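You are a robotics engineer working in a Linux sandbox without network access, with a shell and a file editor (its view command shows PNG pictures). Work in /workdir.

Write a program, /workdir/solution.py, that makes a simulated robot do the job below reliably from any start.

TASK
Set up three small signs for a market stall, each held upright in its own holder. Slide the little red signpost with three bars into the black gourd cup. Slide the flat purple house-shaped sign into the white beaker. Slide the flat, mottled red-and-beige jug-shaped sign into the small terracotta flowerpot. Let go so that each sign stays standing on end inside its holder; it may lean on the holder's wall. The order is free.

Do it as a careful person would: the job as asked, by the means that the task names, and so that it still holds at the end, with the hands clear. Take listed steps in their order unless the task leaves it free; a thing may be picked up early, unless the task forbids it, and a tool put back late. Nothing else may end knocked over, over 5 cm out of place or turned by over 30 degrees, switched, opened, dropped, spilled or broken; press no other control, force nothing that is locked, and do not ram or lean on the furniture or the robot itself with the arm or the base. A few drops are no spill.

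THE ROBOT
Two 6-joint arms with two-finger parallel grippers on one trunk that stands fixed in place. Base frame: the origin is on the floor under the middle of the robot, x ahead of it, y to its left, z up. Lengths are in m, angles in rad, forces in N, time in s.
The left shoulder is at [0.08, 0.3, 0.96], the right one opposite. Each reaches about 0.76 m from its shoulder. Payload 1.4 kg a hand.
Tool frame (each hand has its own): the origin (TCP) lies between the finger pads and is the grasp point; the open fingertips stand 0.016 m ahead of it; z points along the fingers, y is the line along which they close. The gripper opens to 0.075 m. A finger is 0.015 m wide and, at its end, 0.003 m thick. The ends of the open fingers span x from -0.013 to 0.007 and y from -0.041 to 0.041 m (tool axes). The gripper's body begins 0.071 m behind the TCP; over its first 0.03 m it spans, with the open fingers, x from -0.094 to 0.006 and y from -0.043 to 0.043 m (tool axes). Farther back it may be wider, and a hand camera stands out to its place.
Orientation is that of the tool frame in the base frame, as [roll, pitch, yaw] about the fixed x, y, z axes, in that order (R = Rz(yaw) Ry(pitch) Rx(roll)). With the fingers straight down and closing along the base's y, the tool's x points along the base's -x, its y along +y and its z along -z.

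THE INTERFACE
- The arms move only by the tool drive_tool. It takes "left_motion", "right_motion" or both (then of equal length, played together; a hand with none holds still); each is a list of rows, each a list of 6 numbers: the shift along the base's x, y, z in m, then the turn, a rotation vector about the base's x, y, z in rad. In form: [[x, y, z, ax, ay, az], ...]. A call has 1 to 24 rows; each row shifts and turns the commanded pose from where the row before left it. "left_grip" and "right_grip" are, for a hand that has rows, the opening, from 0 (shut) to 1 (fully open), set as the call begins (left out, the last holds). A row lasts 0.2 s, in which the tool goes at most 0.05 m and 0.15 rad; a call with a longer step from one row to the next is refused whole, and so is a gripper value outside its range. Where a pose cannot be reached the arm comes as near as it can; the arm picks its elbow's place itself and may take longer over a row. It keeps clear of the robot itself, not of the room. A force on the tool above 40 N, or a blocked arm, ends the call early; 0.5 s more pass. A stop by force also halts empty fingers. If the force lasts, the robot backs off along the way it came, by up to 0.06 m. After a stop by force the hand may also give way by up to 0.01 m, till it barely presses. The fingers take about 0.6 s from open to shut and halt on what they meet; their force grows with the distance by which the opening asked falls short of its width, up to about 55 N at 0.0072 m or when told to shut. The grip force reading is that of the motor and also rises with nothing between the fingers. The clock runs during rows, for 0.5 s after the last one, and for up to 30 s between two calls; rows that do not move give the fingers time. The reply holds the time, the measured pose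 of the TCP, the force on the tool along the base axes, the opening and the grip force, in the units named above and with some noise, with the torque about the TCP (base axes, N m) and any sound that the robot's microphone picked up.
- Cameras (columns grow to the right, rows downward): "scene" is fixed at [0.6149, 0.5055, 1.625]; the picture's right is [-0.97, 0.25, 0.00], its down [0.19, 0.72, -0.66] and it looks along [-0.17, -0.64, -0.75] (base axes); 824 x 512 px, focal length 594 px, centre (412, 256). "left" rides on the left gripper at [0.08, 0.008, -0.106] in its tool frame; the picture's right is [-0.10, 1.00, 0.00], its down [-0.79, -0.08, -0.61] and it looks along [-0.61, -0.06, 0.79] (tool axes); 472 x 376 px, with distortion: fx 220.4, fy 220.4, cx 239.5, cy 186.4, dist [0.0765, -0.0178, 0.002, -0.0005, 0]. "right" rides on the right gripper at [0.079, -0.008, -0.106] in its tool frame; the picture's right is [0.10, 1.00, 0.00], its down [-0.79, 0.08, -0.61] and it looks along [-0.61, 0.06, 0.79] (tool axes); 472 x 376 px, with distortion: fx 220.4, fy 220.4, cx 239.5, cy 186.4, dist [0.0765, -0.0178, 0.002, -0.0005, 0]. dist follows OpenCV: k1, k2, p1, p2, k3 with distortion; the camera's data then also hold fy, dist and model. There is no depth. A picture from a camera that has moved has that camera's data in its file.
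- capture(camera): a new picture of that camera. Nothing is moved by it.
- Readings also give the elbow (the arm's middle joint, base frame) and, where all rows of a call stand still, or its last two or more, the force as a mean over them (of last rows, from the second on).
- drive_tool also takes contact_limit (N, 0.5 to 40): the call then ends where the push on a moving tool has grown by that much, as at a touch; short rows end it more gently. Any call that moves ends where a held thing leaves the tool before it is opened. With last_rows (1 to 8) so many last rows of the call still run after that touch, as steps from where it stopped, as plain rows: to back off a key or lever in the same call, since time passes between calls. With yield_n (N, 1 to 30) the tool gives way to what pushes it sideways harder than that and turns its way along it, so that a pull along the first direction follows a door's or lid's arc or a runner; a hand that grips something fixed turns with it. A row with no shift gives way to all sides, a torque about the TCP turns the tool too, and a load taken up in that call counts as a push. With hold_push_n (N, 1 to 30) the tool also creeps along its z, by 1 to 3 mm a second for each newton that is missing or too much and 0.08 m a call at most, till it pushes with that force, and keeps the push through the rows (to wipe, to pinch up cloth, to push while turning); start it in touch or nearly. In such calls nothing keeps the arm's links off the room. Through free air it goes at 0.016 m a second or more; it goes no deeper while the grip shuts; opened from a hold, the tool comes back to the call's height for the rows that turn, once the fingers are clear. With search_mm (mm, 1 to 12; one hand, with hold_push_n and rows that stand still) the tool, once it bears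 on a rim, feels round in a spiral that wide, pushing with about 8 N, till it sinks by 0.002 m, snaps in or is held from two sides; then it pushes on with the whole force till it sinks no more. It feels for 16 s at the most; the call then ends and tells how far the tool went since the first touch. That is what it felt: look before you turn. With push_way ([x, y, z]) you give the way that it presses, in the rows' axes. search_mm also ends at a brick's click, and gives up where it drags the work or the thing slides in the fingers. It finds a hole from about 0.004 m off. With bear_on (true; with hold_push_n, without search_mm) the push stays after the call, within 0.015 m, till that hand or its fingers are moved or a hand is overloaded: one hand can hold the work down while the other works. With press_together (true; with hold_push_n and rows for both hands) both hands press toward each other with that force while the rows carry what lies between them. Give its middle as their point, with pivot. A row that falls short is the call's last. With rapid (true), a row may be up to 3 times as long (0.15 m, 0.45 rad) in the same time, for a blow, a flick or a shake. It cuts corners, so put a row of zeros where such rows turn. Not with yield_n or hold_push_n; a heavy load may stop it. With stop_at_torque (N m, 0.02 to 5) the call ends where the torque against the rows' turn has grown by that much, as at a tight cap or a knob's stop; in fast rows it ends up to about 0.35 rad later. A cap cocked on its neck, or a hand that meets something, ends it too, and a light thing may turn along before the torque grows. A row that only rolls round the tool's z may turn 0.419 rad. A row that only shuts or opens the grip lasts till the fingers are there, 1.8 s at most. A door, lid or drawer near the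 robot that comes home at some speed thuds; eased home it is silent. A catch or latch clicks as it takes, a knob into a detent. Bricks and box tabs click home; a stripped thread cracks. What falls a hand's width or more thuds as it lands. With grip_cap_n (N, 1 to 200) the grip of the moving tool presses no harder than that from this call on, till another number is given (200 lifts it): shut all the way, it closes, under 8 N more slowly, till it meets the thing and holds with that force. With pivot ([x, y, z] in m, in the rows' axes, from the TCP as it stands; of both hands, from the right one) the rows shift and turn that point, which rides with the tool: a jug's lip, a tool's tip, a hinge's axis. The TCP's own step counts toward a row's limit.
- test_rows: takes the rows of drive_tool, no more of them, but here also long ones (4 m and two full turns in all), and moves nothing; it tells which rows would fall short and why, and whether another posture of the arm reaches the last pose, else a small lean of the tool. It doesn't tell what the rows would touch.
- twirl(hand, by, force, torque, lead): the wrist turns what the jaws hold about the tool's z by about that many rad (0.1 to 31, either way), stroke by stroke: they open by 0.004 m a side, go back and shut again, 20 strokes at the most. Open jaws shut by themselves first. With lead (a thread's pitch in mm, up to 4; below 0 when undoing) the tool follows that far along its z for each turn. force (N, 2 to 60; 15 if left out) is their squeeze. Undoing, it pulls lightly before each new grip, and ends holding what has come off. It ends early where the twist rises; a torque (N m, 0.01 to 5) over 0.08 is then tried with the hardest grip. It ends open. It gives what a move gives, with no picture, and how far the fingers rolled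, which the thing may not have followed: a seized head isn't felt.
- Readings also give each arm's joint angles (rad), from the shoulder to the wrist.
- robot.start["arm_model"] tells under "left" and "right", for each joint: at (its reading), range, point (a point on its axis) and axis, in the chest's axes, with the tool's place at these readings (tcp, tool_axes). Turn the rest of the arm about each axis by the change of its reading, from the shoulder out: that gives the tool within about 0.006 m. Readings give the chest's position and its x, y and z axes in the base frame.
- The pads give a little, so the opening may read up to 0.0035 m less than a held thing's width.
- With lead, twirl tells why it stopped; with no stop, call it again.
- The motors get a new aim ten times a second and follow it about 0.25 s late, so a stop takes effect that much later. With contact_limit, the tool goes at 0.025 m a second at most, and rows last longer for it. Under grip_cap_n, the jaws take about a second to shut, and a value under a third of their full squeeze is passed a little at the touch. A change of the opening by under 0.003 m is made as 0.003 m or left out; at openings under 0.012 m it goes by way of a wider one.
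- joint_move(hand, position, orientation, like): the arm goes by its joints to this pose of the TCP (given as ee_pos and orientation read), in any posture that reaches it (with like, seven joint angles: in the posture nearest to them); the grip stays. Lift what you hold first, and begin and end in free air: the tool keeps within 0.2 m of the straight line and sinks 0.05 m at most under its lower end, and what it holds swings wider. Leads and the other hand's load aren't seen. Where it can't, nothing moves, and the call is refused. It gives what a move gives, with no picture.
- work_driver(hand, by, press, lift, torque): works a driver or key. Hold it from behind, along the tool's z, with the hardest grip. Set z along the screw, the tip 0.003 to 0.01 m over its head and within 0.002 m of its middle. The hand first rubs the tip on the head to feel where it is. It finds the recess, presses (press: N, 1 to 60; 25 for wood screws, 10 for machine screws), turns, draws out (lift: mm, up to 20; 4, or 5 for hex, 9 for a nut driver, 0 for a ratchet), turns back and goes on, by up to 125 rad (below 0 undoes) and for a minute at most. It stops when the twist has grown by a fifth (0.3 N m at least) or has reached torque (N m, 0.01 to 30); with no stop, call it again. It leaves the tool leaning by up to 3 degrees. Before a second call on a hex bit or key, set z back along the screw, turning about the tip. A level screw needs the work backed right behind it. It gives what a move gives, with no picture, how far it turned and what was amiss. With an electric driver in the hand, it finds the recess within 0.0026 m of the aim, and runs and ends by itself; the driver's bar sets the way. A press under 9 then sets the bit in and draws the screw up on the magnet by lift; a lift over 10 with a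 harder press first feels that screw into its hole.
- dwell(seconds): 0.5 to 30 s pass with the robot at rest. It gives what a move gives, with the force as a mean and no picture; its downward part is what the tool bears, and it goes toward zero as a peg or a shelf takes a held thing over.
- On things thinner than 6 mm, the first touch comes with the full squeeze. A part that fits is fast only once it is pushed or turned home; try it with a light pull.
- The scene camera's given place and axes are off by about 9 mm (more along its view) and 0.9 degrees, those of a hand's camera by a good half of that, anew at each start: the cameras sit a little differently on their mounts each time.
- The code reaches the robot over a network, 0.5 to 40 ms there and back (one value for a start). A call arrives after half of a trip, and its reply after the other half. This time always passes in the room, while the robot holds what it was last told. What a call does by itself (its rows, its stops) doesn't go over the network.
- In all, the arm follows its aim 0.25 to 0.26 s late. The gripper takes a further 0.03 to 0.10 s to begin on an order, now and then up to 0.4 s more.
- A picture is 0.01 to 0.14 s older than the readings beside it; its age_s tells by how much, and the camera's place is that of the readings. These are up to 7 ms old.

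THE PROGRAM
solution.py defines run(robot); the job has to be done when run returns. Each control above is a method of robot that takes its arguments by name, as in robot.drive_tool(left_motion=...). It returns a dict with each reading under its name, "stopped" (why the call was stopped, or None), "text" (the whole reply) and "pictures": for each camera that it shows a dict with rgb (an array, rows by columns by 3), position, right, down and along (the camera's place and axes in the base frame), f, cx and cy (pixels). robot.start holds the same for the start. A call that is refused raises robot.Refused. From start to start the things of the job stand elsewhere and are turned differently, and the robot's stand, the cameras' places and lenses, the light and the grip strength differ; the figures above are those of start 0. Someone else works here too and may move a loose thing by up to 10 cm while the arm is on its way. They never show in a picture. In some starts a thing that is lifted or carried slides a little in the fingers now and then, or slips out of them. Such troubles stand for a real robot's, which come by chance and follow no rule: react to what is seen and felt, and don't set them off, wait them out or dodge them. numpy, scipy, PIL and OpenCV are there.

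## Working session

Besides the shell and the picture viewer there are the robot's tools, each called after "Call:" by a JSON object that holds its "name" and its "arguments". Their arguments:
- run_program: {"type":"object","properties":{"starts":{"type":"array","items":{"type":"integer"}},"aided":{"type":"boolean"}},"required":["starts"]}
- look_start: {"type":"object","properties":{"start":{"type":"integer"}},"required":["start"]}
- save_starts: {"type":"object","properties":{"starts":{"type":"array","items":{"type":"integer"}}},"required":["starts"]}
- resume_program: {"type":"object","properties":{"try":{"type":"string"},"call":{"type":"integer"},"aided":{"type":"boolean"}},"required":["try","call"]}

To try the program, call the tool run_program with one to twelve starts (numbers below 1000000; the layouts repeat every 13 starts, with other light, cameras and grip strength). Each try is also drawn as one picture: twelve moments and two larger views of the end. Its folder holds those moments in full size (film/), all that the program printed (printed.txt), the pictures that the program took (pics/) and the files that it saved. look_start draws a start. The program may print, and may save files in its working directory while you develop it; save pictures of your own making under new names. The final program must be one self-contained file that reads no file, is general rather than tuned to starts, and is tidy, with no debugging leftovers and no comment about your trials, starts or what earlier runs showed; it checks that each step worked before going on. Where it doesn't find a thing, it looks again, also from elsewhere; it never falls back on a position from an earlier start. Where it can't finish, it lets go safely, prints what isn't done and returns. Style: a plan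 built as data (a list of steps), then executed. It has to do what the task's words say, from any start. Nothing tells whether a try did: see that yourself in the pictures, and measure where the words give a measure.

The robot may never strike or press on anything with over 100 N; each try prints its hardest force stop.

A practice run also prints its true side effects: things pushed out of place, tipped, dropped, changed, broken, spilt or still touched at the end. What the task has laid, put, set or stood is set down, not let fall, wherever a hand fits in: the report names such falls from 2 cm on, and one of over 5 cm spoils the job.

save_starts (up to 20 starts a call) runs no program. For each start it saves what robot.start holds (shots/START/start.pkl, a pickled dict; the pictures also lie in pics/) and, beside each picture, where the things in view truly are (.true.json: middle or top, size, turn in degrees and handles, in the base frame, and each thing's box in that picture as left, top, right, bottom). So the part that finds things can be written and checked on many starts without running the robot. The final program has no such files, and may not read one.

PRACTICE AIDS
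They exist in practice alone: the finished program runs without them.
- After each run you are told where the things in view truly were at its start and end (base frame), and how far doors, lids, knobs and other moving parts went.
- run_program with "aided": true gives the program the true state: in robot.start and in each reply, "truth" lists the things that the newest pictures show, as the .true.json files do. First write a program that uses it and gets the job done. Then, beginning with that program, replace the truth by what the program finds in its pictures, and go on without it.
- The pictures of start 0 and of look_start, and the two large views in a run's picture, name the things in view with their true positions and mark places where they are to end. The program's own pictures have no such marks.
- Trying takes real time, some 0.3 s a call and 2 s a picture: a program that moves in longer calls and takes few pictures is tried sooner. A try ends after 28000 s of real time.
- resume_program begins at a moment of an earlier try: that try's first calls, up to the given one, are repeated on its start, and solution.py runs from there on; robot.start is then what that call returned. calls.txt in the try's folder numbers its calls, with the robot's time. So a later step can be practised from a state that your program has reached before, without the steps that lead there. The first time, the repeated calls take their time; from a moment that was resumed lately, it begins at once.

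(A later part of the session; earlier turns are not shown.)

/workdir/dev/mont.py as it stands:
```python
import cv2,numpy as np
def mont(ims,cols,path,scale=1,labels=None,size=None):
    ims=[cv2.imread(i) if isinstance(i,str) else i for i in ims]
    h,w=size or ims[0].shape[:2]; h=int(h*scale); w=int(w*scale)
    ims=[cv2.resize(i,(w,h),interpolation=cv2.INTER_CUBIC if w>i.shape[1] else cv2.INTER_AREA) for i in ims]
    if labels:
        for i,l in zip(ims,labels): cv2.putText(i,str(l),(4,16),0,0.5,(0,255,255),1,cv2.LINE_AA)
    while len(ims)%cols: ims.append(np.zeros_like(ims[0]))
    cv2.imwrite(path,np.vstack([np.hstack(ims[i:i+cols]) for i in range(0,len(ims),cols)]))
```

```bash
cd /workdir; cut -c1-230 runs/005_start7/log.txt | head -150
```

```text
[  0   0.0] search scene gourd True [ 545.3 -145.8]
[  0   0.0] search scene beaker True [ 559.1 -357.1]
[  0   0.0] search scene pot True [550.3  47.8]
[  0   0.0] search scene post True [441.  -72.4]
[  0   0.0] search scene house True [ 441.4 -202.3]
[  0   0.0] search scene jug True [439.5  62.9]
[  1   5.5] slide left calls 1 left [0.9 0.1 1.9] [-0.  -0.2  0.1] F [-0.4, 0.1, -1.6]
[  2   8.0] slide right calls 1 left [0.8 0.1 0.6] [ 0.  -0.3  0. ] F [0.3, -0.2, -1.9]
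[  2   8.0] path left 1 to [ 31.  33. 108.]
[  3  10.2] path right 1 to [ 31. -33. 108.]
[  4  12.4] path left 1 to [ 40.1   9.6 102.3]
[  6  15.6] look l:fin 5.3/0.2 e0.99 p1.00 | r:fin 5.9/0.5 e0.82 p1.00 | s:pot 4.0/0.9 e0.93 p0.91 | s:jug 8.0/0.9 e0.97 p0.89 | s:post 2.7/0.6 e0.90 p0.84 | s:gourd 4.2/1.6 e0.95 p0.89 | s:house 7.3/1.2 e1.00 p0.92 | s:beaker 3.7
[  7  15.6] look l:jug 23.8/1.5 e0.90 p0.86 | l:post 2.2/1.4 e0.93 p0.94 | l:pot 5.1/1.1 e0.92 p0.90 | l:house 16.6/1.5 e0.84 p0.95 | l:gourd 7.8/2.2 e0.92 p0.83
[  7  15.6] path left 1 to [ 31.  33. 108.]
[  8  20.6] path right 1 to [ 39.9  -7.3 102.2]
[ 10  24.0] look l:fin 0.5/0.1 e0.88 p1.00 | s:pot 3.4/1.1 e0.93 p0.92 | s:jug 2.8/0.7 e0.92 p0.79 | s:post 2.5/0.9 e0.90 p0.85 | s:gourd 1.1/1.7 e0.96 p0.89 | s:house 13.9/1.0 e1.00 p0.90 | s:beaker 2.6/1.8 e0.93 p0.83
[ 11  24.0] look r:post 17.9/4.7 e0.85 p0.91 | r:house 6.2/2.2 e1.00 p0.92 | r:jug 2.2/1.5 e0.96 p0.81 | r:gourd 6.0/1.6 e0.92 p0.82 | r:pot 5.9/0.7 e0.97 p0.90 | r:beaker 9.3/1.7 e0.88 p0.90
[ 11  24.0] path right 1 to [ 31. -33. 108.]
[ 13  28.8] look r:fin 0.2/0.4 e0.80 p1.00 | s:pot 3.8/1.2 e0.93 p0.92 | s:jug 9.2/0.6 e0.97 p0.89 | s:post 2.9/0.7 e0.88 p0.86 | s:gourd 1.8/1.6 e0.96 p0.88 | s:house 13.8/0.9 e1.00 p0.92 | s:beaker 14.6/0.8 e0.92 p0.82
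[ 13  28.8] PLAN pick jug left [ 0.  67.3 11.6] tilt-32 cam-1 ; insert jug left yaw270 ; pick post left [ 0.  44.7 13.4] tilt-24 cam+1 ; pass post right [ 4.1 87.8  0. ] a-40 at[42.4  5.1 97. ] ; insert post right yaw15 ; pick hou
[ 13  28.8] ===== pick jug left [ 0.  67.3 11.6] tilt-32 cam-1
[ 14  36.4] path left 1 to [41.7 12.1 92. ]
[ 17  41.6] look s:gourd 1.9/1.6 e0.96 p0.88 | s:beaker 14.3/0.8 e0.92 p0.82 | s:pot 3.8/1.1 e0.93 p0.92 | s:post 2.4/0.7 e0.88 p0.86 | s:house 13.8/0.9 e1.00 p0.92 | s:jug 8.9/0.6 e0.97 p0.89 | s:pot 3.9/1.1 e0.93 p0.93 | s:jug 3
[ 20  45.6] slide left calls 3 left [0.3 0.  0.6] [0.  0.  0.1] F [0.4, -0.5, -1.2]
[ 21  45.6] look l:jug 2.0/0.6 e1.00 p0.89 | l:pot 1.0/0.2 e0.77 p0.86
[ 26  50.5] slide left calls 5 left [-0.4  1.9 -3.5] [0.7 0.1 0. ] F [-1.8, 2.4, 7.0]
[ 27  50.5] search left jug True [442.5  74.9]
[ 27  50.5] look l:jug 2.5/0.6 e0.52 p0.85! | l:pot 2.4/0.9 e0.97 p0.85
[ 32  56.6] slide left calls 5 left [-2.4  0.5 -4.2] [ 1.1  0.3 -0.3] F [0.2, 6.0, 15.0]
[ 33  59.7] pinch left 0.0 29.5 F [-1.4, 5.6, 14.5]
[ 33  59.7] TROUBLE missed the jug sign
[ 35  61.5] slide left calls 1 left [-7.2  5.9  8.9] [-0.2  1.6  0.2] F [2.9, -1.2, 5.4]
[ 36  63.0] slide left calls 1 left [ 23.3 -15.5  32.8] [-7.  -6.   0.2] F [1.7, -0.2, -0.7]
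[ 36  63.0] path left 1 to [ 31.  33. 108.]
[ 38  68.4] search scene jug True [444.3  50.2]
[ 38  68.4] TROUBLE the jug sign moved
[ 38  68.4] look s:pot 2.9/1.0 e0.92 p0.92 | s:jug 19.5/1.3 e0.14 p0.62! | s:post 2.9/0.7 e0.89 p0.86 | s:gourd 2.3/1.5 e0.95 p0.89 | s:house 14.0/0.8 e1.00 p0.92 | s:beaker 3.8/1.8 e0.92 p0.83
[ 38  68.4] PLAN pick jug left [ 0.  67.3 11.6] tilt-32 cam-1 ; insert jug left yaw270 ; pick post left [ 0.  44.7 13.4] tilt-24 cam+1 ; pass post right [ 4.1 87.8  0. ] a-40 at[42.4  5.1 97. ] ; insert post right yaw15 ; pick hou
[ 38  68.4] ===== pick jug left [ 0.  67.3 11.6] tilt-32 cam-1
[ 39  76.2] path left 1 to [42.3  9.3 92. ]
[ 42  81.5] look s:gourd 2.1/1.4 e0.95 p0.89 | s:beaker 3.5/1.8 e0.92 p0.83 | s:pot 3.2/1.0 e0.92 p0.92 | s:post 2.4/0.7 e0.90 p0.86 | s:house 13.6/0.8 e1.00 p0.92 | s:jug 8.1/0.6 e0.98 p0.89 | s:pot 3.6/1.0 e0.92 p0.93 | s:jug 2.
[ 44  84.5] slide left calls 2 left [-0.3 -0.6  0.9] [-0.  -0.1 -0.1] F [-5.3, -0.7, -0.3]
[ 45  84.5] look l:jug 2.2/0.5 e1.00 p0.88 | l:pot 3.3/1.0 e0.85 p0.89 | l:post 1.4/0.9 e0.73 p0.94
[ 50  89.5] slide left calls 5 left [-2.4  1.9 -4.3] [ 1.   0.5 -0.1] F [0.2, -0.8, 6.3]
[ 51  89.5] search left jug True [448.2  42.7]
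[ 51  89.5] look l:jug 3.2/0.6 e0.47 p0.85! | l:pot 3.0/0.5 e0.87 p0.88 | l:post 1.3/0.6 e0.79 p0.93
[ 56  96.1] slide left calls 5 left [-0.5  2.7 -4.3] [ 1. -0.  0.] F [-2.6, 1.5, 13.5]
[ 57  99.2] pinch left 0.0 17.3 F [-0.6, 2.6, 13.6]
[ 57  99.2] TROUBLE missed the jug sign
[ 59 101.2] slide left calls 1 left [-10.    3.9   8.7] [-0.4  3.1 -0.6] F [7.3, -2.9, 5.0]
[ 60 102.7] slide left calls 1 left [ 29.1 -19.2  37.6] [-7.2 -7.7  0.1] F [3.0, -1.6, 0.3]
[ 60 102.7] path left 1 to [ 31.  33. 108.]
[ 62 107.9] search scene jug True [446.8   0.4]
[ 62 107.9] search scene post True [438.8 -55.2]
[ 62 107.9] TROUBLE the jug sign moved
[ 62 107.9] look s:pot 3.4/0.9 e0.93 p0.91 | s:jug 2.4/0.9 e0.14 p0.36! | s:post 4.9/1.7 e0.41 p0.58! | s:gourd 1.6/1.3 e0.97 p0.89 | s:house 13.6/0.8 e1.00 p0.92 | s:beaker 3.1/1.7 e0.91 p0.83
[ 62 107.9] PLAN pick jug left [ 0.  69.7 12.2] tilt-24 cam-1 ; insert jug left yaw270 ; pick post left [ 0. 56. 13.] tilt32 cam-1 ; pass post right [ 5.8 86.9  0. ] a-130 at[ 42.7 -11.3  96.8] ; insert post right yaw210 ; pick ho
[ 62 107.9] ===== pick jug left [ 0.  69.7 12.2] tilt-24 cam-1
[ 63 115.1] path left 1 to [42.9  4.7 92.1]
[ 66 120.1] look s:gourd 1.3/1.3 e0.97 p0.89 | s:beaker 3.0/1.7 e0.92 p0.83 | s:pot 3.7/0.9 e0.93 p0.91 | s:post 2.0/0.5 e0.97 p0.89 | s:house 13.4/0.8 e1.00 p0.92 | s:jug 10.1/1.0 e0.99 p0.89 | s:pot 3.2/0.9 e0.92 p0.92 | s:gourd
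[ 69 123.8] slide left calls 3 left [1.2 0.4 1.1] [ 0.5 -0.4  0.2] F [3.7, 0.2, 0.1]
[ 70 123.8] look l:jug 2.1/0.5 e1.00 p0.88 | l:post 1.0/0.5 e0.65 p0.95 | l:pot 2.3/0.9 e0.90 p0.95
[ 75 128.8] slide left calls 5 left [-0.9  1.8 -3.4] [ 0.5  0.1 -0. ] F [-3.5, 2.1, 5.7]
[ 76 128.8] search left post False False
[ 76 128.8] search left pot True [550.3  64.6]
[ 76 128.8] look l:jug 3.9/0.3 e1.00 p0.87 | l:post 1.5/1.3 e0.44 p0.94! | l:pot 2.4/1.2 e0.55 p0.86!
[ 81 134.7] slide left calls 5 left [-0.  -0.9 -2.3] [ 0.3 -0.2 -0.1] F [1.9, 5.1, 12.0]
[ 82 137.8] pinch left 0.0 23.0 F [-3.0, 5.0, 11.2]
[ 82 137.8] TROUBLE missed the jug sign
[ 84 139.6] slide left calls 1 left [-3.2  0.3 10. ] [-0.7  1.5 -0. ] F [-1.4, 2.4, 1.2]
[ 85 141.1] slide left calls 1 left [15.1 -3.1 20.8] [-3.3 -3.9  0.9] F [4.7, -1.8, 0.3]
[ 85 141.1] path left 1 to [ 31.  33. 108.]
[ 87 146.1] search scene jug False False
[ 87 146.1] search scene post True [ 428.2 -110.7]
[ 87 146.1] TROUBLE the red signpost moved
[ 87 146.1] look s:pot 5.1/2.1 e0.93 p0.89 | s:jug 1.7/0.5 e0.17 p0.56! | s:post 77.3/3.2 e0.41 p0.74! | s:gourd 1.8/1.3 e0.96 p0.88 | s:house 28.8/2.2 e0.99 p0.92 | s:beaker 4.4/1.8 e0.92 p0.83
[ 87 146.1] search scene jug True [445.5 -22.4]
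[ 87 146.1] PLAN pick jug left [ 0.  67.3 11.6] tilt-32 cam-1 ; insert jug left yaw270 ; pick post right [ 0. 36. 13.] tilt32 cam-1 ; pass post left [ 2.9 85.9  0. ] a-26 at[45.6  8.9 96.8] ; insert post left yaw315 ; pick house r
[ 87 146.1] ===== pick jug left [ 0.  67.3 11.6] tilt-32 cam-1
[ 88 154.9] path left 1 to [42.8  2.2 92. ]
[ 91 160.1] look s:gourd 1.4/1.2 e0.96 p0.88 | s:beaker 4.0/1.8 e0.92 p0.83 | s:pot 4.4/1.8 e0.94 p0.90 | s:post 10.4/0.3 e0.91 p0.89 | s:house 27.4/2.2 e0.99 p0.92 | s:jug 1.4/0.5 e0.14 p0.62! | s:pot 5.0/1.7 e0.93 p0.89 | s:gour
[ 94 164.1] slide left calls 3 left [-0.6  0.6  0.8] [-0.1  0.3 -0. ] F [2.8, -1.8, -0.5]
[ 95 164.1] look l:jug 3.4/0.6 e1.00 p0.88 | l:post 0.6/1.2 e0.63 p0.95 | l:pot 1.8/0.5 e0.87 p0.95
[100 169.2] slide left calls 5 left [-0.5  2.9 -3.5] [ 0.9 -0.1 -0. ] F [-2.3, -0.3, 6.4]
[101 169.2] search left jug True [446.9 -28.5]
[101 169.2] search left post False False
[101 169.2] look l:jug 3.1/0.6 e0.44 p0.84! | l:post 3.4/1.0 e0.43 p0.95! | l:pot 2.7/0.8 e0.90 p0.96
[106 177.1] slide left calls 5 left [-3.1  2.6 -4.2] [ 0.9  0.5 -0.2] F [-2.2, 1.1, 9.2]
[107 180.2] pinch left 0.0 3.4 F [-2.1, 1.5, 9.1]
[107 180.2] TROUBLE missed the jug sign
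[109 182.2] slide left calls 1 left [-6.7  2.3  9.2] [-0.3  1.5 -0.3] F [6.2, -4.0, 2.6]
[110 183.8] slide left calls 1 left [ 24.2 -19.2  30.1] [-6.5 -6.4 -0.1] F [0.3, -0.8, -0.8]
[110 183.8] path left 1 to [ 31.  33. 108.]
[112 189.0] search scene jug True [449.3 -54.4]
[112 189.0] search scene post True [ 424.5 -102.7]
[112 189.0] search scene house True [ 440.  -195.8]
[112 189.0] TROUBLE the jug sign and the purple house sign moved
[112 189.0] look s:pot 4.3/1.4 e0.94 p0.91 | s:jug 2.8/0.3 e0.12 p0.55! | s:post 75.6/2.7 e0.37 p0.64! | s:gourd 1.9/1.3 e0.96 p0.89 | s:house 13.5/2.3 e0.56 p0.89! | s:beaker 18.7/0.5 e0.91 p0.81
[112 189.0] PLAN pick jug right [ 0.  23.  13.1] tilt8 cam-1 ; pass jug left [-6.9 70.8  0. ] a-40 at[41.9  9.6 95.6] ; insert jug left yaw315 ; pick post left [ 0.  54.8 12.3] tilt40 cam-1 ; pass post right [-4.1 87.8 -0. ] a-140
[112 189.0] ===== pick jug right [ 0.  23.  13.1] tilt8 cam-1
[113 201.2] path right 1 to [42.5 -8.1 92.2]
[116 205.0] look s:gourd 1.6/1.2 e0.96 p0.89 | s:beaker 3.9/1.7 e0.92 p0.83 | s:pot 4.3/1.4 e0.94 p0.91 | s:post 10.0/0.3 e0.98 p0.92 | s:house 8.7/0.7 e1.00 p0.92 | s:jug 10.0/0.7 e1.00 p0.89 | s:pot 5.2/1.1 e0.95 p0.90 | s:jug 1
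[119 209.3] slide right calls 3 left [0.9 0.2 0.9] [ 0.2 -0.2 -0.1] F [-3.4, -2.8, -1.5]
[120 209.3] search right gourd False False
[120 209.3] look r:post 0.4/0.2 e0.72 p0.93 | r:jug 0.5/0.2 e0.97 p0.78 | r:gourd 0.5/0.5 e0.39 p0.83!
[123 212.8] slide right calls 3 left [ 0.1 -0.2 -1.2] [-0.1  0.1 -0. ] F [-0.6, -0.3, 3.3]
[124 212.8] look r:post 0.9/0.1 e0.70 p0.92 | r:jug 0.6/0.3 e0.98 p0.79
[129 217.8] slide right calls 5 left [-0.2  0.2 -1.2] [-0.   0.1  0.1] F [3.3, 1.7, 6.7]
[130 220.2] pinch right 59.0 28.3 F [1.3, -0.6, 5.4]
[130 220.2] grasp jug right tcp in sign [-0.1 22.9 14.3]
[131 221.1] slide right calls 1 left [1.6 2.1 7.6] [ 0.3 -0.5  0.1] F [-5.9, -4.8, -0.8]
[132 222.4] slide right calls 1 left [-2.9  0.2  5.2] [ 0.3 -0.5 -0.2] F [4.9, 2.1, 0.3]
[133 222.4] look r:jug 1.1/1.0 e0.93 p0.75 | r:post 1.8/0.4 e0.66 p0.94 | r:gourd 2.9/1.0 e0.59 p0.80
[133 222.4]    rel est [-120.6 -127.5   42.5] true [-120. -126.   41.] tilt 1 foot [0.897, 0.905]
[133 222.4] ===== pass jug left [-6.9 70.8  0. ] a-40 at[41.9  9.6 95.6]
[133 222.4] path right 3 to [41.4  7.6 95.3]
[134 228.2] path left 1 to [ 40.3  14.  101.4]
[137 230.8] look r:jug 1.4/0.5 e0.93 p0.41 | r:pot 12.2/3.8 e0.87 p0.86 | l:jug 3.7/1.2 e0.85 p0.79 | l:pot 6.3/0.7 e0.63 p0.89 | l:post 5.2/1.7 e0.59 p0.96
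[137 230.8]    rel est [-138.2   34.4   89.1] true [-137.   34.   90.] tilt 54 foot [0.91, 0.99]
[139 233.8] slide left calls 2 left [-0.6  0.9 -0.6] [ 0.1  0.1 -0. ] F [0.5, -0.4, -2.1]
[141 235.8] slide left calls 2 left [-0.8 -0.4  0.8] [ 0.  -0.1 -0. ] F [-0.3, 0.2, 0.6]
[142 235.8] look l:jug 2.2/0.8 e0.90 p0.79 | l:pot 5.5/1.7 e0.76 p0.86 | l:post 1.5/0.9 e0.61 p0.96
[142 235.8]    rel est [-138.2   34.5   89.8] true [-138.   34.   90.] tilt 54 foot [0.91, 0.99]
[143 237.6] slide left calls 1 left [ 1.2  0.4 -0.1] [ 0.  -0.2  0.2] F [0.7, 1.7, 2.3]
[144 237.6] look l:jug 2.5/1.2 e0.96 p0.82 | l:pot 6.0/0.2 e0.69 p0.80 | l:post 5.6/1.2 e0.60 p0.96
[144 237.6]    rel est [-138.9   32.7   89. ] true [-138.   34.   90.] tilt 54 foot [0.91, 0.99]
[147 241.0] slide left calls 3 left [-0.6 -0.5  0.4] [-0.1  0.2 -0. ] F [-3.9, -0.3, -1.1]
[148 243.3] pinch left 6.3 28.9 F [-3.6, -0.5, 0.6]
[148 243.3] grasp jug left tcp in sign [-6.1 72.5  0. ]
[150 245.6] slide right calls 1 left [ 1.2 -2.4 -3.2] [-0.4  0.7 -0.1] F [4.0, 2.8, -0.6]
[151 245.6] look l:jug 2.5/2.2 e0.96 p0.87 | l:pot 3.4/0.9 e0.83 p0.91 | l:post 1.5/1.3 e0.61 p0.97 | l:house 7.9/2.0 e1.00 p0.94
[151 245.6]    rel est [-138.3   35.    90.3] true [-138.   34.   91.] tilt 54 foot [0.911, 0.991]
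[151 245.6] ===== insert jug left yaw315
[151 245.6] path right 1 to [ 31. -33. 108.]
[153 250.2] look s:pot 4.1/1.3 e0.94 p0.92 | s:post 27.3/1.4 e0.87 p0.92 | s:gourd 1.1/1.2 e0.95 p0.90 | s:house 12.8/1.0 e1.00 p0.92 | s:beaker 3.9/1.6 e0.92 p0.82
[153 250.2]    rel est [-138.2   35.    90.5] true [-138.   34.   91.] tilt 54 foot [0.911, 0.991]
[153 250.2] path left 3 to [ 54.8   6.5 102.8]
[155 256.3] path right 1 to [ 47.3  -0.5 104.4]
[158 260.4] look r:jug 5.8/1.4 e0.88 p0.86 | r:pot 7.9/1.8 e0.91 p0.91 | l:jug 1.6/1.9 e0.77 p0.90 | l:pot 6.3/0.4 e0.89 p1.00 | l:gourd 1.6/2.1 e0.85 p0.83 | l:house 2.0/0.8 e1.00 p0.86 | l:beaker 16.8/0.9 e0.86 p0.89
[158 260.4]    rel est [  4.4  -0.3 133.3] true [  3.   1. 133.] tilt 90 foot [0.955, 1.03]
[160 263.6] slide left calls 2 left [-0.1 -0.6  1. ] [-0.   0.1  0.1] F [1.1, -0.8, 0.4]
[161 264.5] slide left calls 1 left [ 0.5 -0.5  1.2] [ 0.2 -0.1 -0.2] F [4.8, -1.8, 0.8]
[163 264.5] look r:jug 1.4/1.1 e0.89 p0.88 | r:pot 3.3/1.3 e0.94 p0.90 | l:jug 0.7/0.7 e0.72 p0.90 | l:pot 2.7/0.4 e0.80 p0.81 | l:gourd 3.3/2.0 e0.87 p0.82 | l:house 0.8/1.2 e1.00 p0.86 | l:beaker 17.5/0.6 e0.88 p0.90
[163 264.5]    rel est [ -0.8  -1.  119.8] true [ -2.  -1. 120.] tilt 90 foot [0.941, 1.019]
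[164 266.7] slide left calls 1 left [ 0.2 -0.1 -1.7] [ 0.4  0.3 -0.2] F [0.9, -0.9, 1.4]
[165 267.8] slide left calls 1 left [ 0.3 -0.1  0.4] [-0.1  0.1  0.1] F [-0.1, 0.0, 1.8]
[167 267.8] look r:jug 1.2/0.3 e0.91 p0.85 | r:pot 2.8/1.2 e0.95 p0.91 | l:jug 0.5/0.5 e0.71 p0.84 | l:pot 0.9/1.5 e0.67 p0.88 | l:gourd 4.4/1.4 e0.88 p0.83 | l:house 3.7/1.3 e0.98 p0.89 | l:beaker 15.9/0.1 e0.88 p0.88
[167 267.8]    rel est [ -0.   -0.  107.8] true [ -1.   0. 107.] tilt 90 foot [0.929, 1.006]
[171 272.8] slide left calls 4 left [ 0.5 -0.6  1.2] [-0.1 -0.1  0.1] F [-0.6, -0.5, -1.8]
[173 272.8] look r:jug 0.5/0.3 e0.93 p0.73 | r:pot 2.9/1.0 e0.96 p0.90 | l:jug 2.0/0.6 e0.81 p0.89 | l:pot 3.7/0.5 e0.81 p0.86 | l:gourd 3.6/1.4 e0.91 p0.79 | l:house 5.3/1.2 e1.00 p0.86 | l:beaker 17.7/0.3 e0.82 p0.93
```

View /workdir/runs/005_start7/film.png

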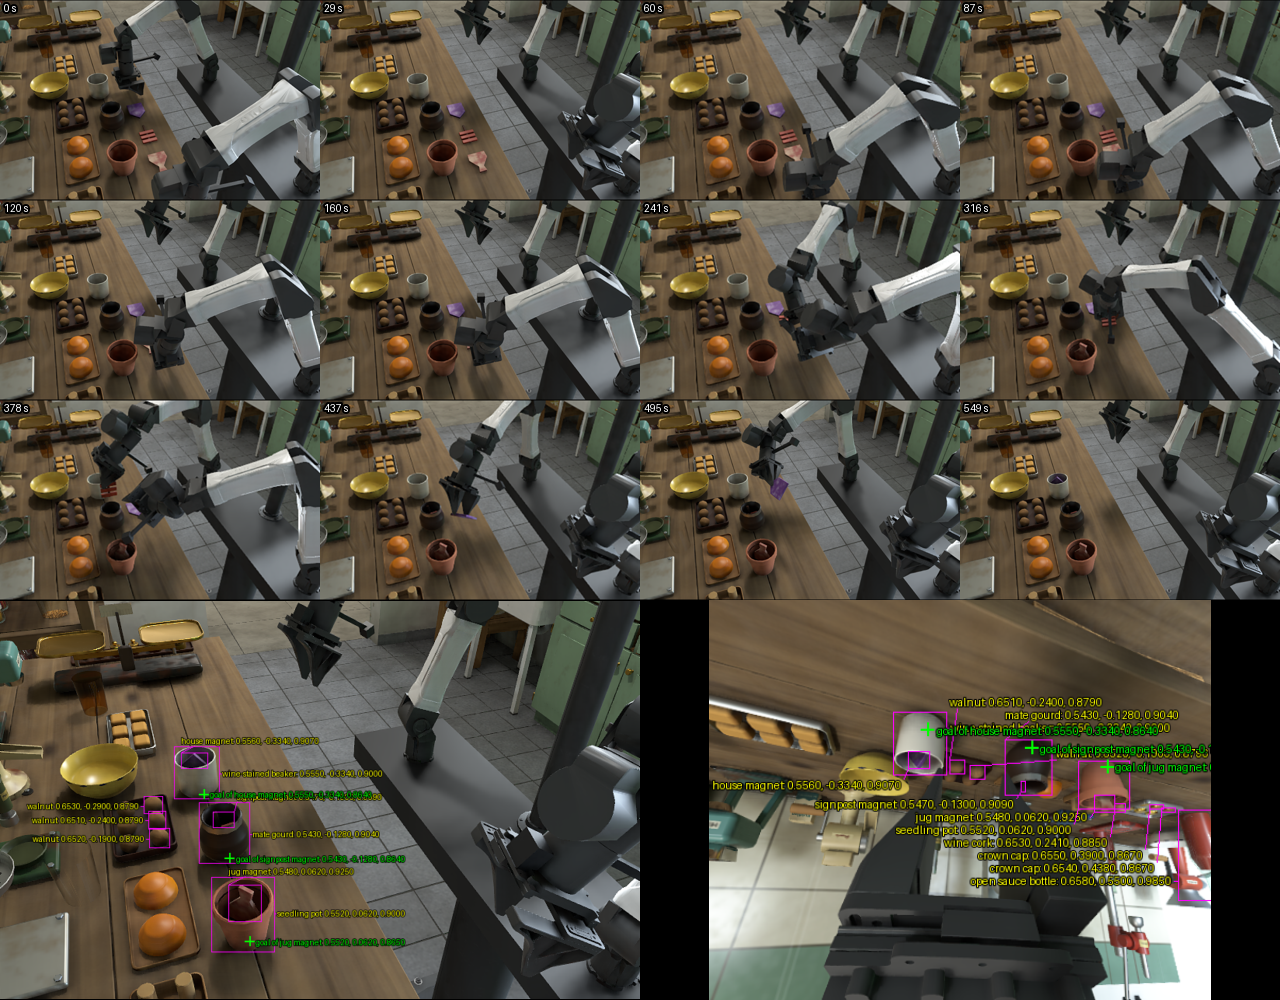

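```bash
cd /workdir; cut -c1-200 runs/005_start7/log.txt | tail -n +151 | grep -v "^\[.*path" | head -150
```

```text
[173 272.8]    rel est [-0.7  0.9 90.4] true [-1.  1. 91.] tilt 90 foot [0.913, 0.989]
[174 274.9] slide left calls 1 left [ 1.   0.6 -0.8] [0.2 0.  0. ] F [-3.6, 2.0, -1.1]
[179 279.7] slide left calls 5 left [0.5 0.6 1.4] [-0.1 -0.3  0.1] F [2.0, -0.3, -1.5]
[181 279.7] look r:jug 1.9/0.5 e0.86 p0.66 | r:pot 2.0/0.7 e0.95 p0.92 | l:jug 0.7/0.2 e0.85 p0.88 | l:pot 3.8/0.4 e0.81 p0.86 | l:gourd 3.1/0.6 e0.85 p0.79 | l:house 9.6/1.1 e1.00 p0.87 | l:beaker 13
[181 279.7]    rel est [ 0.3  1.1 77.2] true [ 0.  1. 78.] tilt 90 foot [0.9, 0.975]
[182 281.9] slide left calls 1 left [ 0.2 -0.2 -0.9] [-0.   0.1 -0.1] F [6.4, -1.0, 1.9]
[184 281.9] look r:pot 1.1/0.6 e0.93 p0.92 | l:jug 0.4/0.2 e0.84 p0.84 | l:pot 3.2/0.3 e0.78 p0.88 | l:gourd 3.3/1.1 e0.90 p0.76 | l:house 6.5/1.2 e1.00 p0.84 | l:beaker 17.5/2.9 e0.96 p0.96
[184 281.9]    rel est [ 0.1  0.1 64.8] true [-1.  1. 66.] tilt 90 foot [0.888, 0.964]
[189 287.6] slide left calls 5 left [-3.4  2.  -8.9] [0.6 1.3 0.1] F [-3.0, 1.9, 9.4]
[191 290.2] slide left calls 1 left [ 7.7 -6.1 15.3] [-1.7 -2.9 -0.5] F [3.9, -1.3, -0.1]
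[192 290.2] look r:pot 2.3/1.9 e0.77 p0.89
[192 290.2] ===== pick post left [ 0.  54.8 12.3] tilt40 cam-1
[197 299.2] look s:pot 6.0/2.7 e0.85 p0.88 | s:post 15.2/0.7 e0.86 p0.92 | s:gourd 0.5/1.3 e0.96 p0.89 | s:house 15.3/1.0 e1.00 p0.90 | s:beaker 13.7/0.6 e0.91 p0.80 | l:post 4.3/0.5 e0.78 p0.91 | l:g
[198 301.7] slide left calls 1 left [-0.5 -0.  -1.7] [-0.1  0.1  0.1] F [-11.0, 8.3, -1.5]
[199 301.7] search left gourd False False
[199 301.7] look l:post 1.7/0.3 e0.77 p0.81 | l:gourd 1.6/0.3 e0.49 p0.59! | l:house 2.7/0.7 e0.97 p0.87
[204 307.2] slide left calls 5 left [ 0.   1.5 -1.9] [ 0.4 -0.1  0.1] F [0.5, 0.0, 3.9]
[205 307.2] search left gourd False False
[205 307.2] look l:post 0.7/0.4 e0.73 p0.57 | l:gourd 0.3/0.3 e0.55 p0.55! | l:house 1.0/0.6 e0.99 p0.71
[210 312.3] slide left calls 5 left [-0.7  0.8 -1.7] [0.1 0.2 0.1] F [5.0, -5.2, 4.2]
[211 314.6] pinch left 51.0 27.7 F [4.9, -3.0, 4.3]
[211 314.6] grasp post left tcp in sign [-0.1 54.6 13.8]
[212 315.6] slide left calls 1 left [ 3.7 -7.5  7.6] [-2.1 -0.8  0.2] F [-5.5, 4.1, -1.7]
[213 316.9] slide left calls 1 left [ 0.5 -2.9 10.6] [-1.5 -0.   0. ] F [5.1, -4.0, 1.5]
[214 316.9] look l:post 2.5/3.0 e0.51 p0.80! | l:gourd 3.2/0.8 e0.89 p0.71 | l:house 1.3/1.1 e0.99 p0.93 | l:beaker 10.6/0.5 e1.00 p0.93 | l:post 4.5/23.6 e0.57 p0.85!
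[214 316.9]    rel est [-137.4   52.5   35.3] true [-144.   21.   34.] tilt 2 foot [0.889, 0.899]
[214 316.9] TROUBLE cannot see the red signpost
[215 320.4] pinch left 51.0 27.4 F [5.0, -3.6, 0.0]
[216 320.4] look s:pot 5.7/2.7 e0.87 p0.89 | s:gourd 0.5/1.4 e0.95 p0.89 | s:house 17.1/1.1 e1.00 p0.90 | s:beaker 17.3/0.4 e0.91 p0.80
[216 320.4]    rel est [-137.5   52.6   35.4] true [-144.   21.   34.] tilt 2 foot [0.889, 0.899]
[216 320.4] PLAN pass post right [-4.1 87.8 -0. ] a-140 at[44.2  8.6 99.9] ; insert post right yaw180 ; pick house right [ 0.  41.7 13.4] tilt16 cam-1 ; pass house left [-4.5  5.2  0. ] a60 at[46.9 -2
[216 320.4] ===== pass post right [-4.1 87.8 -0. ] a-140 at[44.2  8.6 99.9]
[221 338.0] look s:gourd 0.5/1.3 e0.96 p0.89 | s:beaker 6.4/1.6 e0.91 p0.82 | s:pot 5.3/2.6 e0.87 p0.89 | s:house 17.0/1.1 e1.00 p0.90 | l:post 4.2/1.1 e0.73 p0.96 | l:pot 3.4/0.7 e0.88 p0.90 | l:hous
[221 338.0]    rel est [-102.4  223.3  138.1] true [-90. 194. 142.] tilt 12 foot [0.989, 1.016]
[222 341.1] slide right calls 1 left [ 0.9 -1.3  2.2] [ 0.   0.1 -0.4] F [3.7, 0.6, -1.9]
[224 343.1] slide right calls 2 left [-0.2  0.4 -0.2] [-0.   0.1  0.2] F [-3.9, -1.4, 0.4]
[225 343.1] look r:post 1.4/2.7 e0.54 p0.63! | r:pot 5.0/1.1 e0.89 p0.91 | r:post 1.7/3.4 e0.60 p0.68
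[225 343.1]    rel est [-103.2  224.5  138.2] true [-90. 194. 142.] tilt 12 foot [0.989, 1.016]
[227 346.9] slide right calls 2 left [ 0.1 -0.1 -0.3] [ 0.  -0.1 -0.5] F [-5.2, -2.1, 0.1]
[228 346.9] look r:post 2.5/2.1 e0.53 p0.70! | r:pot 4.4/1.1 e0.87 p0.90 | r:post 1.4/4.4 e0.66 p0.64
[228 346.9]    rel est [-104.5  225.2  137.7] true [-90. 194. 142.] tilt 12 foot [0.989, 1.016]
[230 350.4] slide right calls 2 left [ 0.3 -0.5  0.1] [ 0.1 -0.2 -0. ] F [-5.0, -0.9, -0.8]
[231 352.7] pinch right 6.3 51.2 F [-3.0, -1.3, -0.2]
[231 352.7] grasp post right tcp in sign [-4.  86.4  0. ]
[233 354.9] slide left calls 1 left [0.3 0.4 1.4] [0.  0.2 0.3] F [-0.6, 0.2, -1.5]
[234 354.9] look r:post 4.2/2.7 e0.73 p0.68 | r:pot 3.1/0.9 e0.80 p0.92
[234 354.9]    rel est [-101.6  227.1  136.7] true [-90. 194. 143.] tilt 15 foot [0.987, 1.02]
[234 354.9] ===== insert post right yaw180
[236 358.3] look s:post 2.5/2.3 e0.67 p0.92 | s:pot 7.8/2.4 e0.93 p0.91 | s:gourd 0.3/1.6 e0.93 p0.86 | s:beaker 6.1/1.6 e0.92 p0.83
[236 358.3]    rel est [-102.4  225.3  138. ] true [-90. 194. 143.] tilt 15 foot [0.987, 1.02]
[242 371.8] look l:post 9.8/0.9 e0.66 p0.85 | l:gourd 3.6/1.5 e0.90 p0.88 | l:house 0.8/0.5 e1.00 p0.90 | l:beaker 12.1/0.7 e0.81 p0.79 | r:post 1.3/0.5 e0.67 p0.74 | r:gourd 3.8/0.1 e0.92 p1.00 | r:p
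[242 371.8]    rel est [ -5.5  -2.6 151.7] true [ -7.  -3. 182.] tilt 90 foot [0.997, 1.087]
[247 377.7] slide right calls 5 left [-0.2  0.3  2.2] [-0.  -0.3 -0.3] F [-0.5, 0.6, -2.0]
[249 379.6] slide right calls 2 left [-1.1  0.5  0.2] [ 0.1  0.2 -0.2] F [5.5, 3.3, 2.6]
[251 379.6] look l:post 4.6/1.4 e0.76 p0.94 | l:gourd 0.9/1.6 e0.87 p0.86 | l:house 0.2/0.5 e1.00 p0.88 | l:beaker 12.0/1.5 e0.79 p0.79 | r:post 0.2/0.6 e0.62 p0.72 | r:gourd 3.1/0.9 e0.90 p1.00 | r:p
[251 379.6]    rel est [  1.3  -1.8 136.7] true [ -1.  -2. 167.] tilt 90 foot [0.981, 1.073]
[252 381.9] slide right calls 1 left [-0.2 -0.1 -0.4] [-0.2  0.3  0. ] F [2.3, 0.7, 0.5]
[254 381.9] look l:post 4.8/1.1 e0.78 p0.94 | l:gourd 0.2/1.3 e0.90 p0.87 | l:house 0.8/0.6 e1.00 p0.90 | r:post 0.3/0.1 e0.64 p0.73 | r:gourd 3.2/1.3 e0.87 p0.59 | r:pot 5.4/0.6 e0.76 p0.95
[254 381.9]    rel est [  0.6  -1.3 119. ] true [ -1.  -1. 149.] tilt 90 foot [0.963, 1.055]
[258 387.0] slide right calls 4 left [ 0.3 -0.5  0.9] [ 0.3 -0.1 -0.1] F [-5.9, -3.3, -1.2]
[260 387.0] look l:post 3.1/1.8 e0.80 p0.88 | l:gourd 0.4/1.3 e0.87 p0.86 | l:house 1.0/0.4 e1.00 p0.89 | r:post 0.9/1.3 e0.61 p0.92 | r:gourd 3.3/1.4 e0.82 p0.71 | r:pot 4.8/0.3 e0.80 p0.93
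[260 387.0]    rel est [-0.4 -1.4 97.8] true [ -2.  -1. 129.] tilt 90 foot [0.943, 1.034]
[262 390.2] slide right calls 2 left [ 0.4 -0.2  1.2] [ 0.2 -0.3 -0.1] F [5.0, 2.3, 1.2]
[264 390.2] look l:post 4.5/1.0 e0.76 p0.75 | l:gourd 0.7/1.2 e0.88 p0.86 | l:house 0.7/0.4 e1.00 p0.89 | r:post 0.1/0.6 e0.78 p0.91 | r:gourd 2.9/1.0 e0.81 p0.72 | r:pot 5.7/0.4 e0.92 p0.90
[264 390.2]    rel est [-0.5 -0.4 78.2] true [ -2.   0. 109.] tilt 90 foot [0.924, 1.015]
[267 394.3] slide right calls 3 left [-0.1 -0.4 -0.2] [0. 0. 0.] F [-0.3, -1.1, -2.0]
[269 394.3] look l:gourd 0.3/1.3 e0.89 p0.88 | l:house 1.0/0.5 e1.00 p0.90 | r:gourd 1.6/0.6 e0.83 p0.75 | r:pot 4.0/0.3 e0.86 p0.91
[269 394.3]    rel est [-0.7  0.1 60. ] true [-2.  1. 92.] tilt 90 foot [0.906, 0.998]
[273 398.9] slide right calls 4 left [-0.5 -0.3  1.1] [-0.   0.1  0.1] F [4.5, 2.0, -0.4]
[275 401.1] slide right calls 1 left [-3.9 -2.3 -4.1] [-0.   0.6 -0.2] F [4.4, 1.6, 1.7]
[276 401.1] look l:gourd 0.9/1.1 e0.89 p0.87 | l:house 1.2/0.5 e1.00 p0.90 | l:beaker 10.9/1.4 e0.72 p0.78
[276 401.1] ===== pick house right [ 0.  41.7 13.4] tilt16 cam-1
[281 413.4] look s:pot 12.4/2.3 e0.95 p0.89 | s:gourd 3.7/0.6 e0.98 p0.90 | s:house 18.8/1.1 e0.99 p0.93 | s:beaker 6.3/1.5 e0.93 p0.82 | r:house 5.1/1.0 e0.99 p0.92 | r:gourd 2.2/0.8 e0.82 p0.87
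[283 416.3] slide right calls 2 left [ 0.  -1.1  0.3] [-0.1 -0.1 -0.2] F [-5.0, -1.8, -0.8]
[284 416.3] look r:house 2.3/0.5 e0.99 p0.91 | r:gourd 0.9/0.5 e0.87 p0.79
[286 418.6] slide right calls 2 left [-0.5  0.7  0.4] [-0.1  0.1  0.2] F [-2.1, 0.0, 0.7]
[287 418.6] look r:house 1.6/0.5 e0.99 p0.91
[288 419.8] slide right calls 1 left [-0.8 -0.2 -0.9] [0.  0.3 0. ] F [-1.8, 0.4, 2.9]
[289 422.1] pinch right 59.0 27.0 F [-4.0, -1.6, 1.0]
[289 422.1] grasp house right tcp in sign [-0.1 41.8 14.3]
[290 423.0] slide right calls 1 left [1.9 0.9 5.6] [ 0.3 -0.9  0.4] F [-1.0, 0.3, -2.1]
[291 424.4] slide right calls 1 left [ 0.7  0.5 -1.5] [-0.1  0.2  0. ] F [3.9, 0.2, 0.0]
[292 424.4] look r:house 1.9/1.0 e0.96 p0.92 | r:gourd 3.6/1.1 e0.89 p0.81
[292 424.4]    rel est [-139.6  139.6   48.9] true [-140.  137.   49.] tilt 0 foot [0.905, 0.912]
[292 424.4] ===== pass house left [-4.5  5.2  0. ] a60 at[46.9 -2.9 97.1]
[298 440.3] look r:house 0.3/0.9 e0.93 p0.91 | r:pot 5.9/0.6 e0.85 p0.89 | r:gourd 1.6/1.7 e0.92 p0.85 | l:house 2.1/0.4 e0.95 p0.94 | l:pot 3.7/0.9 e0.85 p0.90 | l:gourd 5.7/2.4 e0.88 p0.87 | l:beake
[299 442.5] slide left calls 1 left [-0.1  2.5 -0.9] [ 0.3 -0.  -0.3] F [0.2, -0.6, 1.7]
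[301 444.6] slide left calls 2 left [ 0.1  1.4 -0.9] [ 0.2 -0.2  0. ] F [-1.6, 1.4, 0.6]
[302 444.6] look l:house 0.5/0.5 e0.92 p0.95 | l:pot 1.2/0.9 e0.91 p0.89 | l:gourd 6.4/2.6 e0.87 p0.88 | l:beaker 8.8/4.3 e0.86 p0.68
[305 448.2] slide left calls 3 left [0.3 0.2 0.1] [-0.1  0.2  0.1] F [4.0, -0.1, -0.6]
[306 448.2] look l:house 1.0/0.6 e0.88 p0.95 | l:pot 3.8/0.7 e0.85 p0.91 | l:gourd 1.3/2.0 e0.88 p0.86 | l:beaker 5.9/3.7 e0.95 p0.80
[307 451.5] pinch left 6.1 48.5 F [-1.1, -0.1, 0.0]
[307 451.5] grasp house left tcp in sign [-3.3  5.1 -0. ]
[309 453.7] slide right calls 1 left [-3.6 -0.2 -2.8] [-0.3  0.8  0.3] F [3.7, 2.3, 1.1]
[310 453.7] look l:house 0.4/0.8 e0.95 p0.73 | l:pot 3.2/0.6 e0.88 p0.90 | l:gourd 4.0/2.1 e0.85 p0.87 | l:beaker 6.8/3.5 e0.87 p0.87
[310 453.7] ===== pass house right [-6.9 75.8  0. ] a-40 at[ 45.8  -8.8 104.3]
[317 472.7] look l:house 1.6/0.8 e0.78 p0.52 | l:gourd 6.1/0.8 e0.71 p0.88 | l:beaker 12.9/3.3 e0.79 p0.84 | r:house 5.4/1.4 e0.89 p0.92 | r:gourd 1.9/1.0 e0.99 p0.92 | r:pot 5.0/0.4 e0.93 p0.92
[317 472.7]    rel est [-98.5 245.  179.4] true [-99. 243. 179.] tilt 129 foot [1.007, 1.071]
[319 475.8] slide right calls 2 left [0.  0.1 1. ] [-0.1 -0.2  0.1] F [-3.7, 2.9, -0.3]
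[322 478.7] slide right calls 3 left [-0.1  0.5  1.8] [ 0.2  0.1 -0.1] F [0.4, -1.1, -2.0]
[323 478.7] look r:house 1.6/0.2 e0.90 p0.92 | r:gourd 2.2/1.3 e0.91 p0.87 | r:pot 5.5/0.3 e0.96 p0.92
[323 478.7]    rel est [-98.5 245.1 178.8] true [-100.  243.  179.] tilt 129 foot [1.007, 1.071]
[328 484.1] slide right calls 5 left [ 1.7 -1.1  2.4] [ 0.2 -0.3 -0.2] F [-4.6, 1.4, -0.2]
[329 484.1] look r:house 1.2/0.3 e0.94 p0.92 | r:gourd 2.7/1.2 e0.93 p0.91 | r:pot 3.8/0.3 e0.91 p0.91
[329 484.1]    rel est [-98.4 245.1 178.5] true [-100.  243.  179.] tilt 129 foot [1.007, 1.071]
[330 485.7] slide right calls 1 left [ 0.5 -0.  -0.2] [-0.  -0.2 -0.1] F [2.8, -0.4, -0.9]
[331 488.0] pinch right 6.3 28.0 F [1.5, 0.5, -0.4]
[331 488.0] grasp house right tcp in sign [-8.1 75.5  0. ]
[333 490.2] slide left calls 1 left [-3.1  0.5 -3.7] [ 0.3  0.9 -0.3] F [3.1, -3.0, 0.9]
[334 490.2] look r:house 0.4/0.6 e0.94 p0.86 | r:pot 4.1/0.6 e0.97 p0.92
[334 490.2]    rel est [-98.1 245.  179.2] true [-100.  243.  180.] tilt 129 foot [1.008, 1.072]
[334 490.2] ===== insert house right yaw330
[336 494.8] look s:pot 10.7/2.2 e0.96 p0.90 | s:house 13.6/1.1 e0.96 p0.95 | s:gourd 2.8/0.7 e0.97 p0.90 | s:beaker 12.6/0.6 e0.91 p0.82
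[336 494.8]    rel est [-99.5 244.8 179.6] true [-100.  243.  180.] tilt 129 foot [1.008, 1.072]
[343 510.9] look l:gourd 0.9/0.3 e0.87 p1.00 | l:house 7.0/8.1 e0.90 p0.95 | l:beaker 8.4/0.5 e0.77 p0.83 | r:house 3.1/2.3 e0.88 p0.85 | r:beaker 3.9/0.1 e0.99 p1.00
[343 510.9]    rel est [  5.8  -1.5 138.4] true [  5.  -1. 138.] tilt 90 foot [0.952, 1.045]
[345 513.9] slide right calls 2 left [-1.  -1.   0.5] [-0.2 -0.3  0.2] F [-7.9, -0.9, -5.4]
[347 515.8] slide right calls 2 left [0.2 0.1 1.2] [-0.2 -0.1  0.2] F [1.1, 0.9, -0.8]
[349 515.8] look l:gourd 0.7/0.2 e0.86 p1.00 | l:house 0.5/0.6 e0.95 p0.94 | l:beaker 8.2/0.7 e0.77 p0.83 | r:house 1.1/0.5 e0.74 p0.85 | r:beaker 3.8/0.3 e0.99 p0.83
[349 515.8]    rel est [ -0.3   2.1 125.3] true [ -1.   3. 125.] tilt 91 foot [0.942, 1.028]
[352 519.5] slide right calls 3 left [-1.   0.9  0.1] [0.3 0.1 0.1] F [-0.6, -1.2, 1.3]
[354 521.6] slide right calls 2 left [ 1.1 -0.  -0.6] [-0.1  0.  -0. ] F [1.2, 0.8, -1.2]
[356 521.6] look l:gourd 0.6/0.2 e0.86 p1.00 | l:house 2.5/1.6 e0.90 p0.93 | l:beaker 7.0/0.6 e0.82 p0.84 | r:house 1.2/0.5 e0.72 p0.85 | r:beaker 3.7/0.3 e1.00 p0.85
[356 521.6]    rel est [ -1.6   0.8 111.5] true [ -2.   2. 111.] tilt 91 foot [0.928, 1.014]
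[361 527.3] slide right calls 5 left [-0.2 -0.5  0.2] [-0.2 -0.  -0.1] F [-2.2, -0.1, -1.4]
[363 527.3] look l:gourd 0.5/0.5 e0.88 p1.00 | l:house 2.1/1.2 e0.96 p0.84 | l:beaker 6.2/0.9 e0.79 p0.82 | r:house 0.4/0.3 e0.81 p0.84 | r:beaker 3.0/0.3 e0.99 p0.84
[363 527.3]    rel est [ 0.2  0.8 94.3] true [-1.  2. 95.] tilt 90 foot [0.912, 0.997]
[364 529.3] slide right calls 1 left [-0.2  1.1 -0.4] [-0.1  0.   0.4] F [0.8, 0.2, 0.9]
[366 529.3] look l:gourd 0.4/0.5 e0.86 p1.00 | l:house 0.9/0.7 e0.97 p0.87 | l:beaker 3.9/1.5 e0.74 p0.89 | r:house 0.3/0.3 e0.85 p0.82 | r:beaker 2.7/0.1 e0.97 p0.83
[366 529.3]    rel est [ 0.2 -0.9 78.9] true [-1.  0. 79.] tilt 90 foot [0.897, 0.982]
[370 534.3] slide right calls 4 left [-1.3 -0.2  0.2] [-0.   0.3 -0. ] F [4.4, 0.4, 0.4]
[372 534.3] look l:gourd 0.4/0.5 e0.85 p1.00 | l:beaker 4.1/1.2 e0.78 p0.88 | r:beaker 2.9/0.2 e0.97 p0.87
[372 534.3]    rel est [ 1.1 -0.9 61.8] true [ 0. -1. 56.] tilt 90 foot [0.873, 0.959]
[374 536.8] slide right calls 2 left [-0.5  0.1 -1. ] [0.  0.2 0.1] F [-5.3, 0.2, -0.2]
[376 539.0] slide right calls 1 left [-1.3  0.3  1.8] [ 0.3 -0.2 -0.1] F [4.2, -0.4, 0.2]
[377 539.0] look l:gourd 0.4/0.5 e0.90 p1.00 | l:beaker 3.6/1.4 e0.79 p0.85
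[381 549.5] END 1113 s real
```

```bash
cd /workdir/dev; python3 -c "
from mont import mont
R='../runs/005_start7/'
mont([R+f for f in ('o007_left.jpg','o197_left.jpg','o214_left.jpg','o221_right.jpg','o241_left.jpg','o250_left.jpg')],3,'../v/m.png',0.62)"; ls ../runs/005_start7/pics | head; ls ../runs/005_start7/film
```

```text
000_left.json
000_left.png
000_right.json
000_right.png
000_scene.json
000_scene.png
008_scene.json
008_scene.png
009_left.json
009_left.png
00_0s.png
01_29s.png
02_60s.png
03_87s.png
04_120s.png
05_160s.png
06_241s.png
07_316s.png
08_378s.png
09_437s.png
10_495s.png
11_549s.png
```

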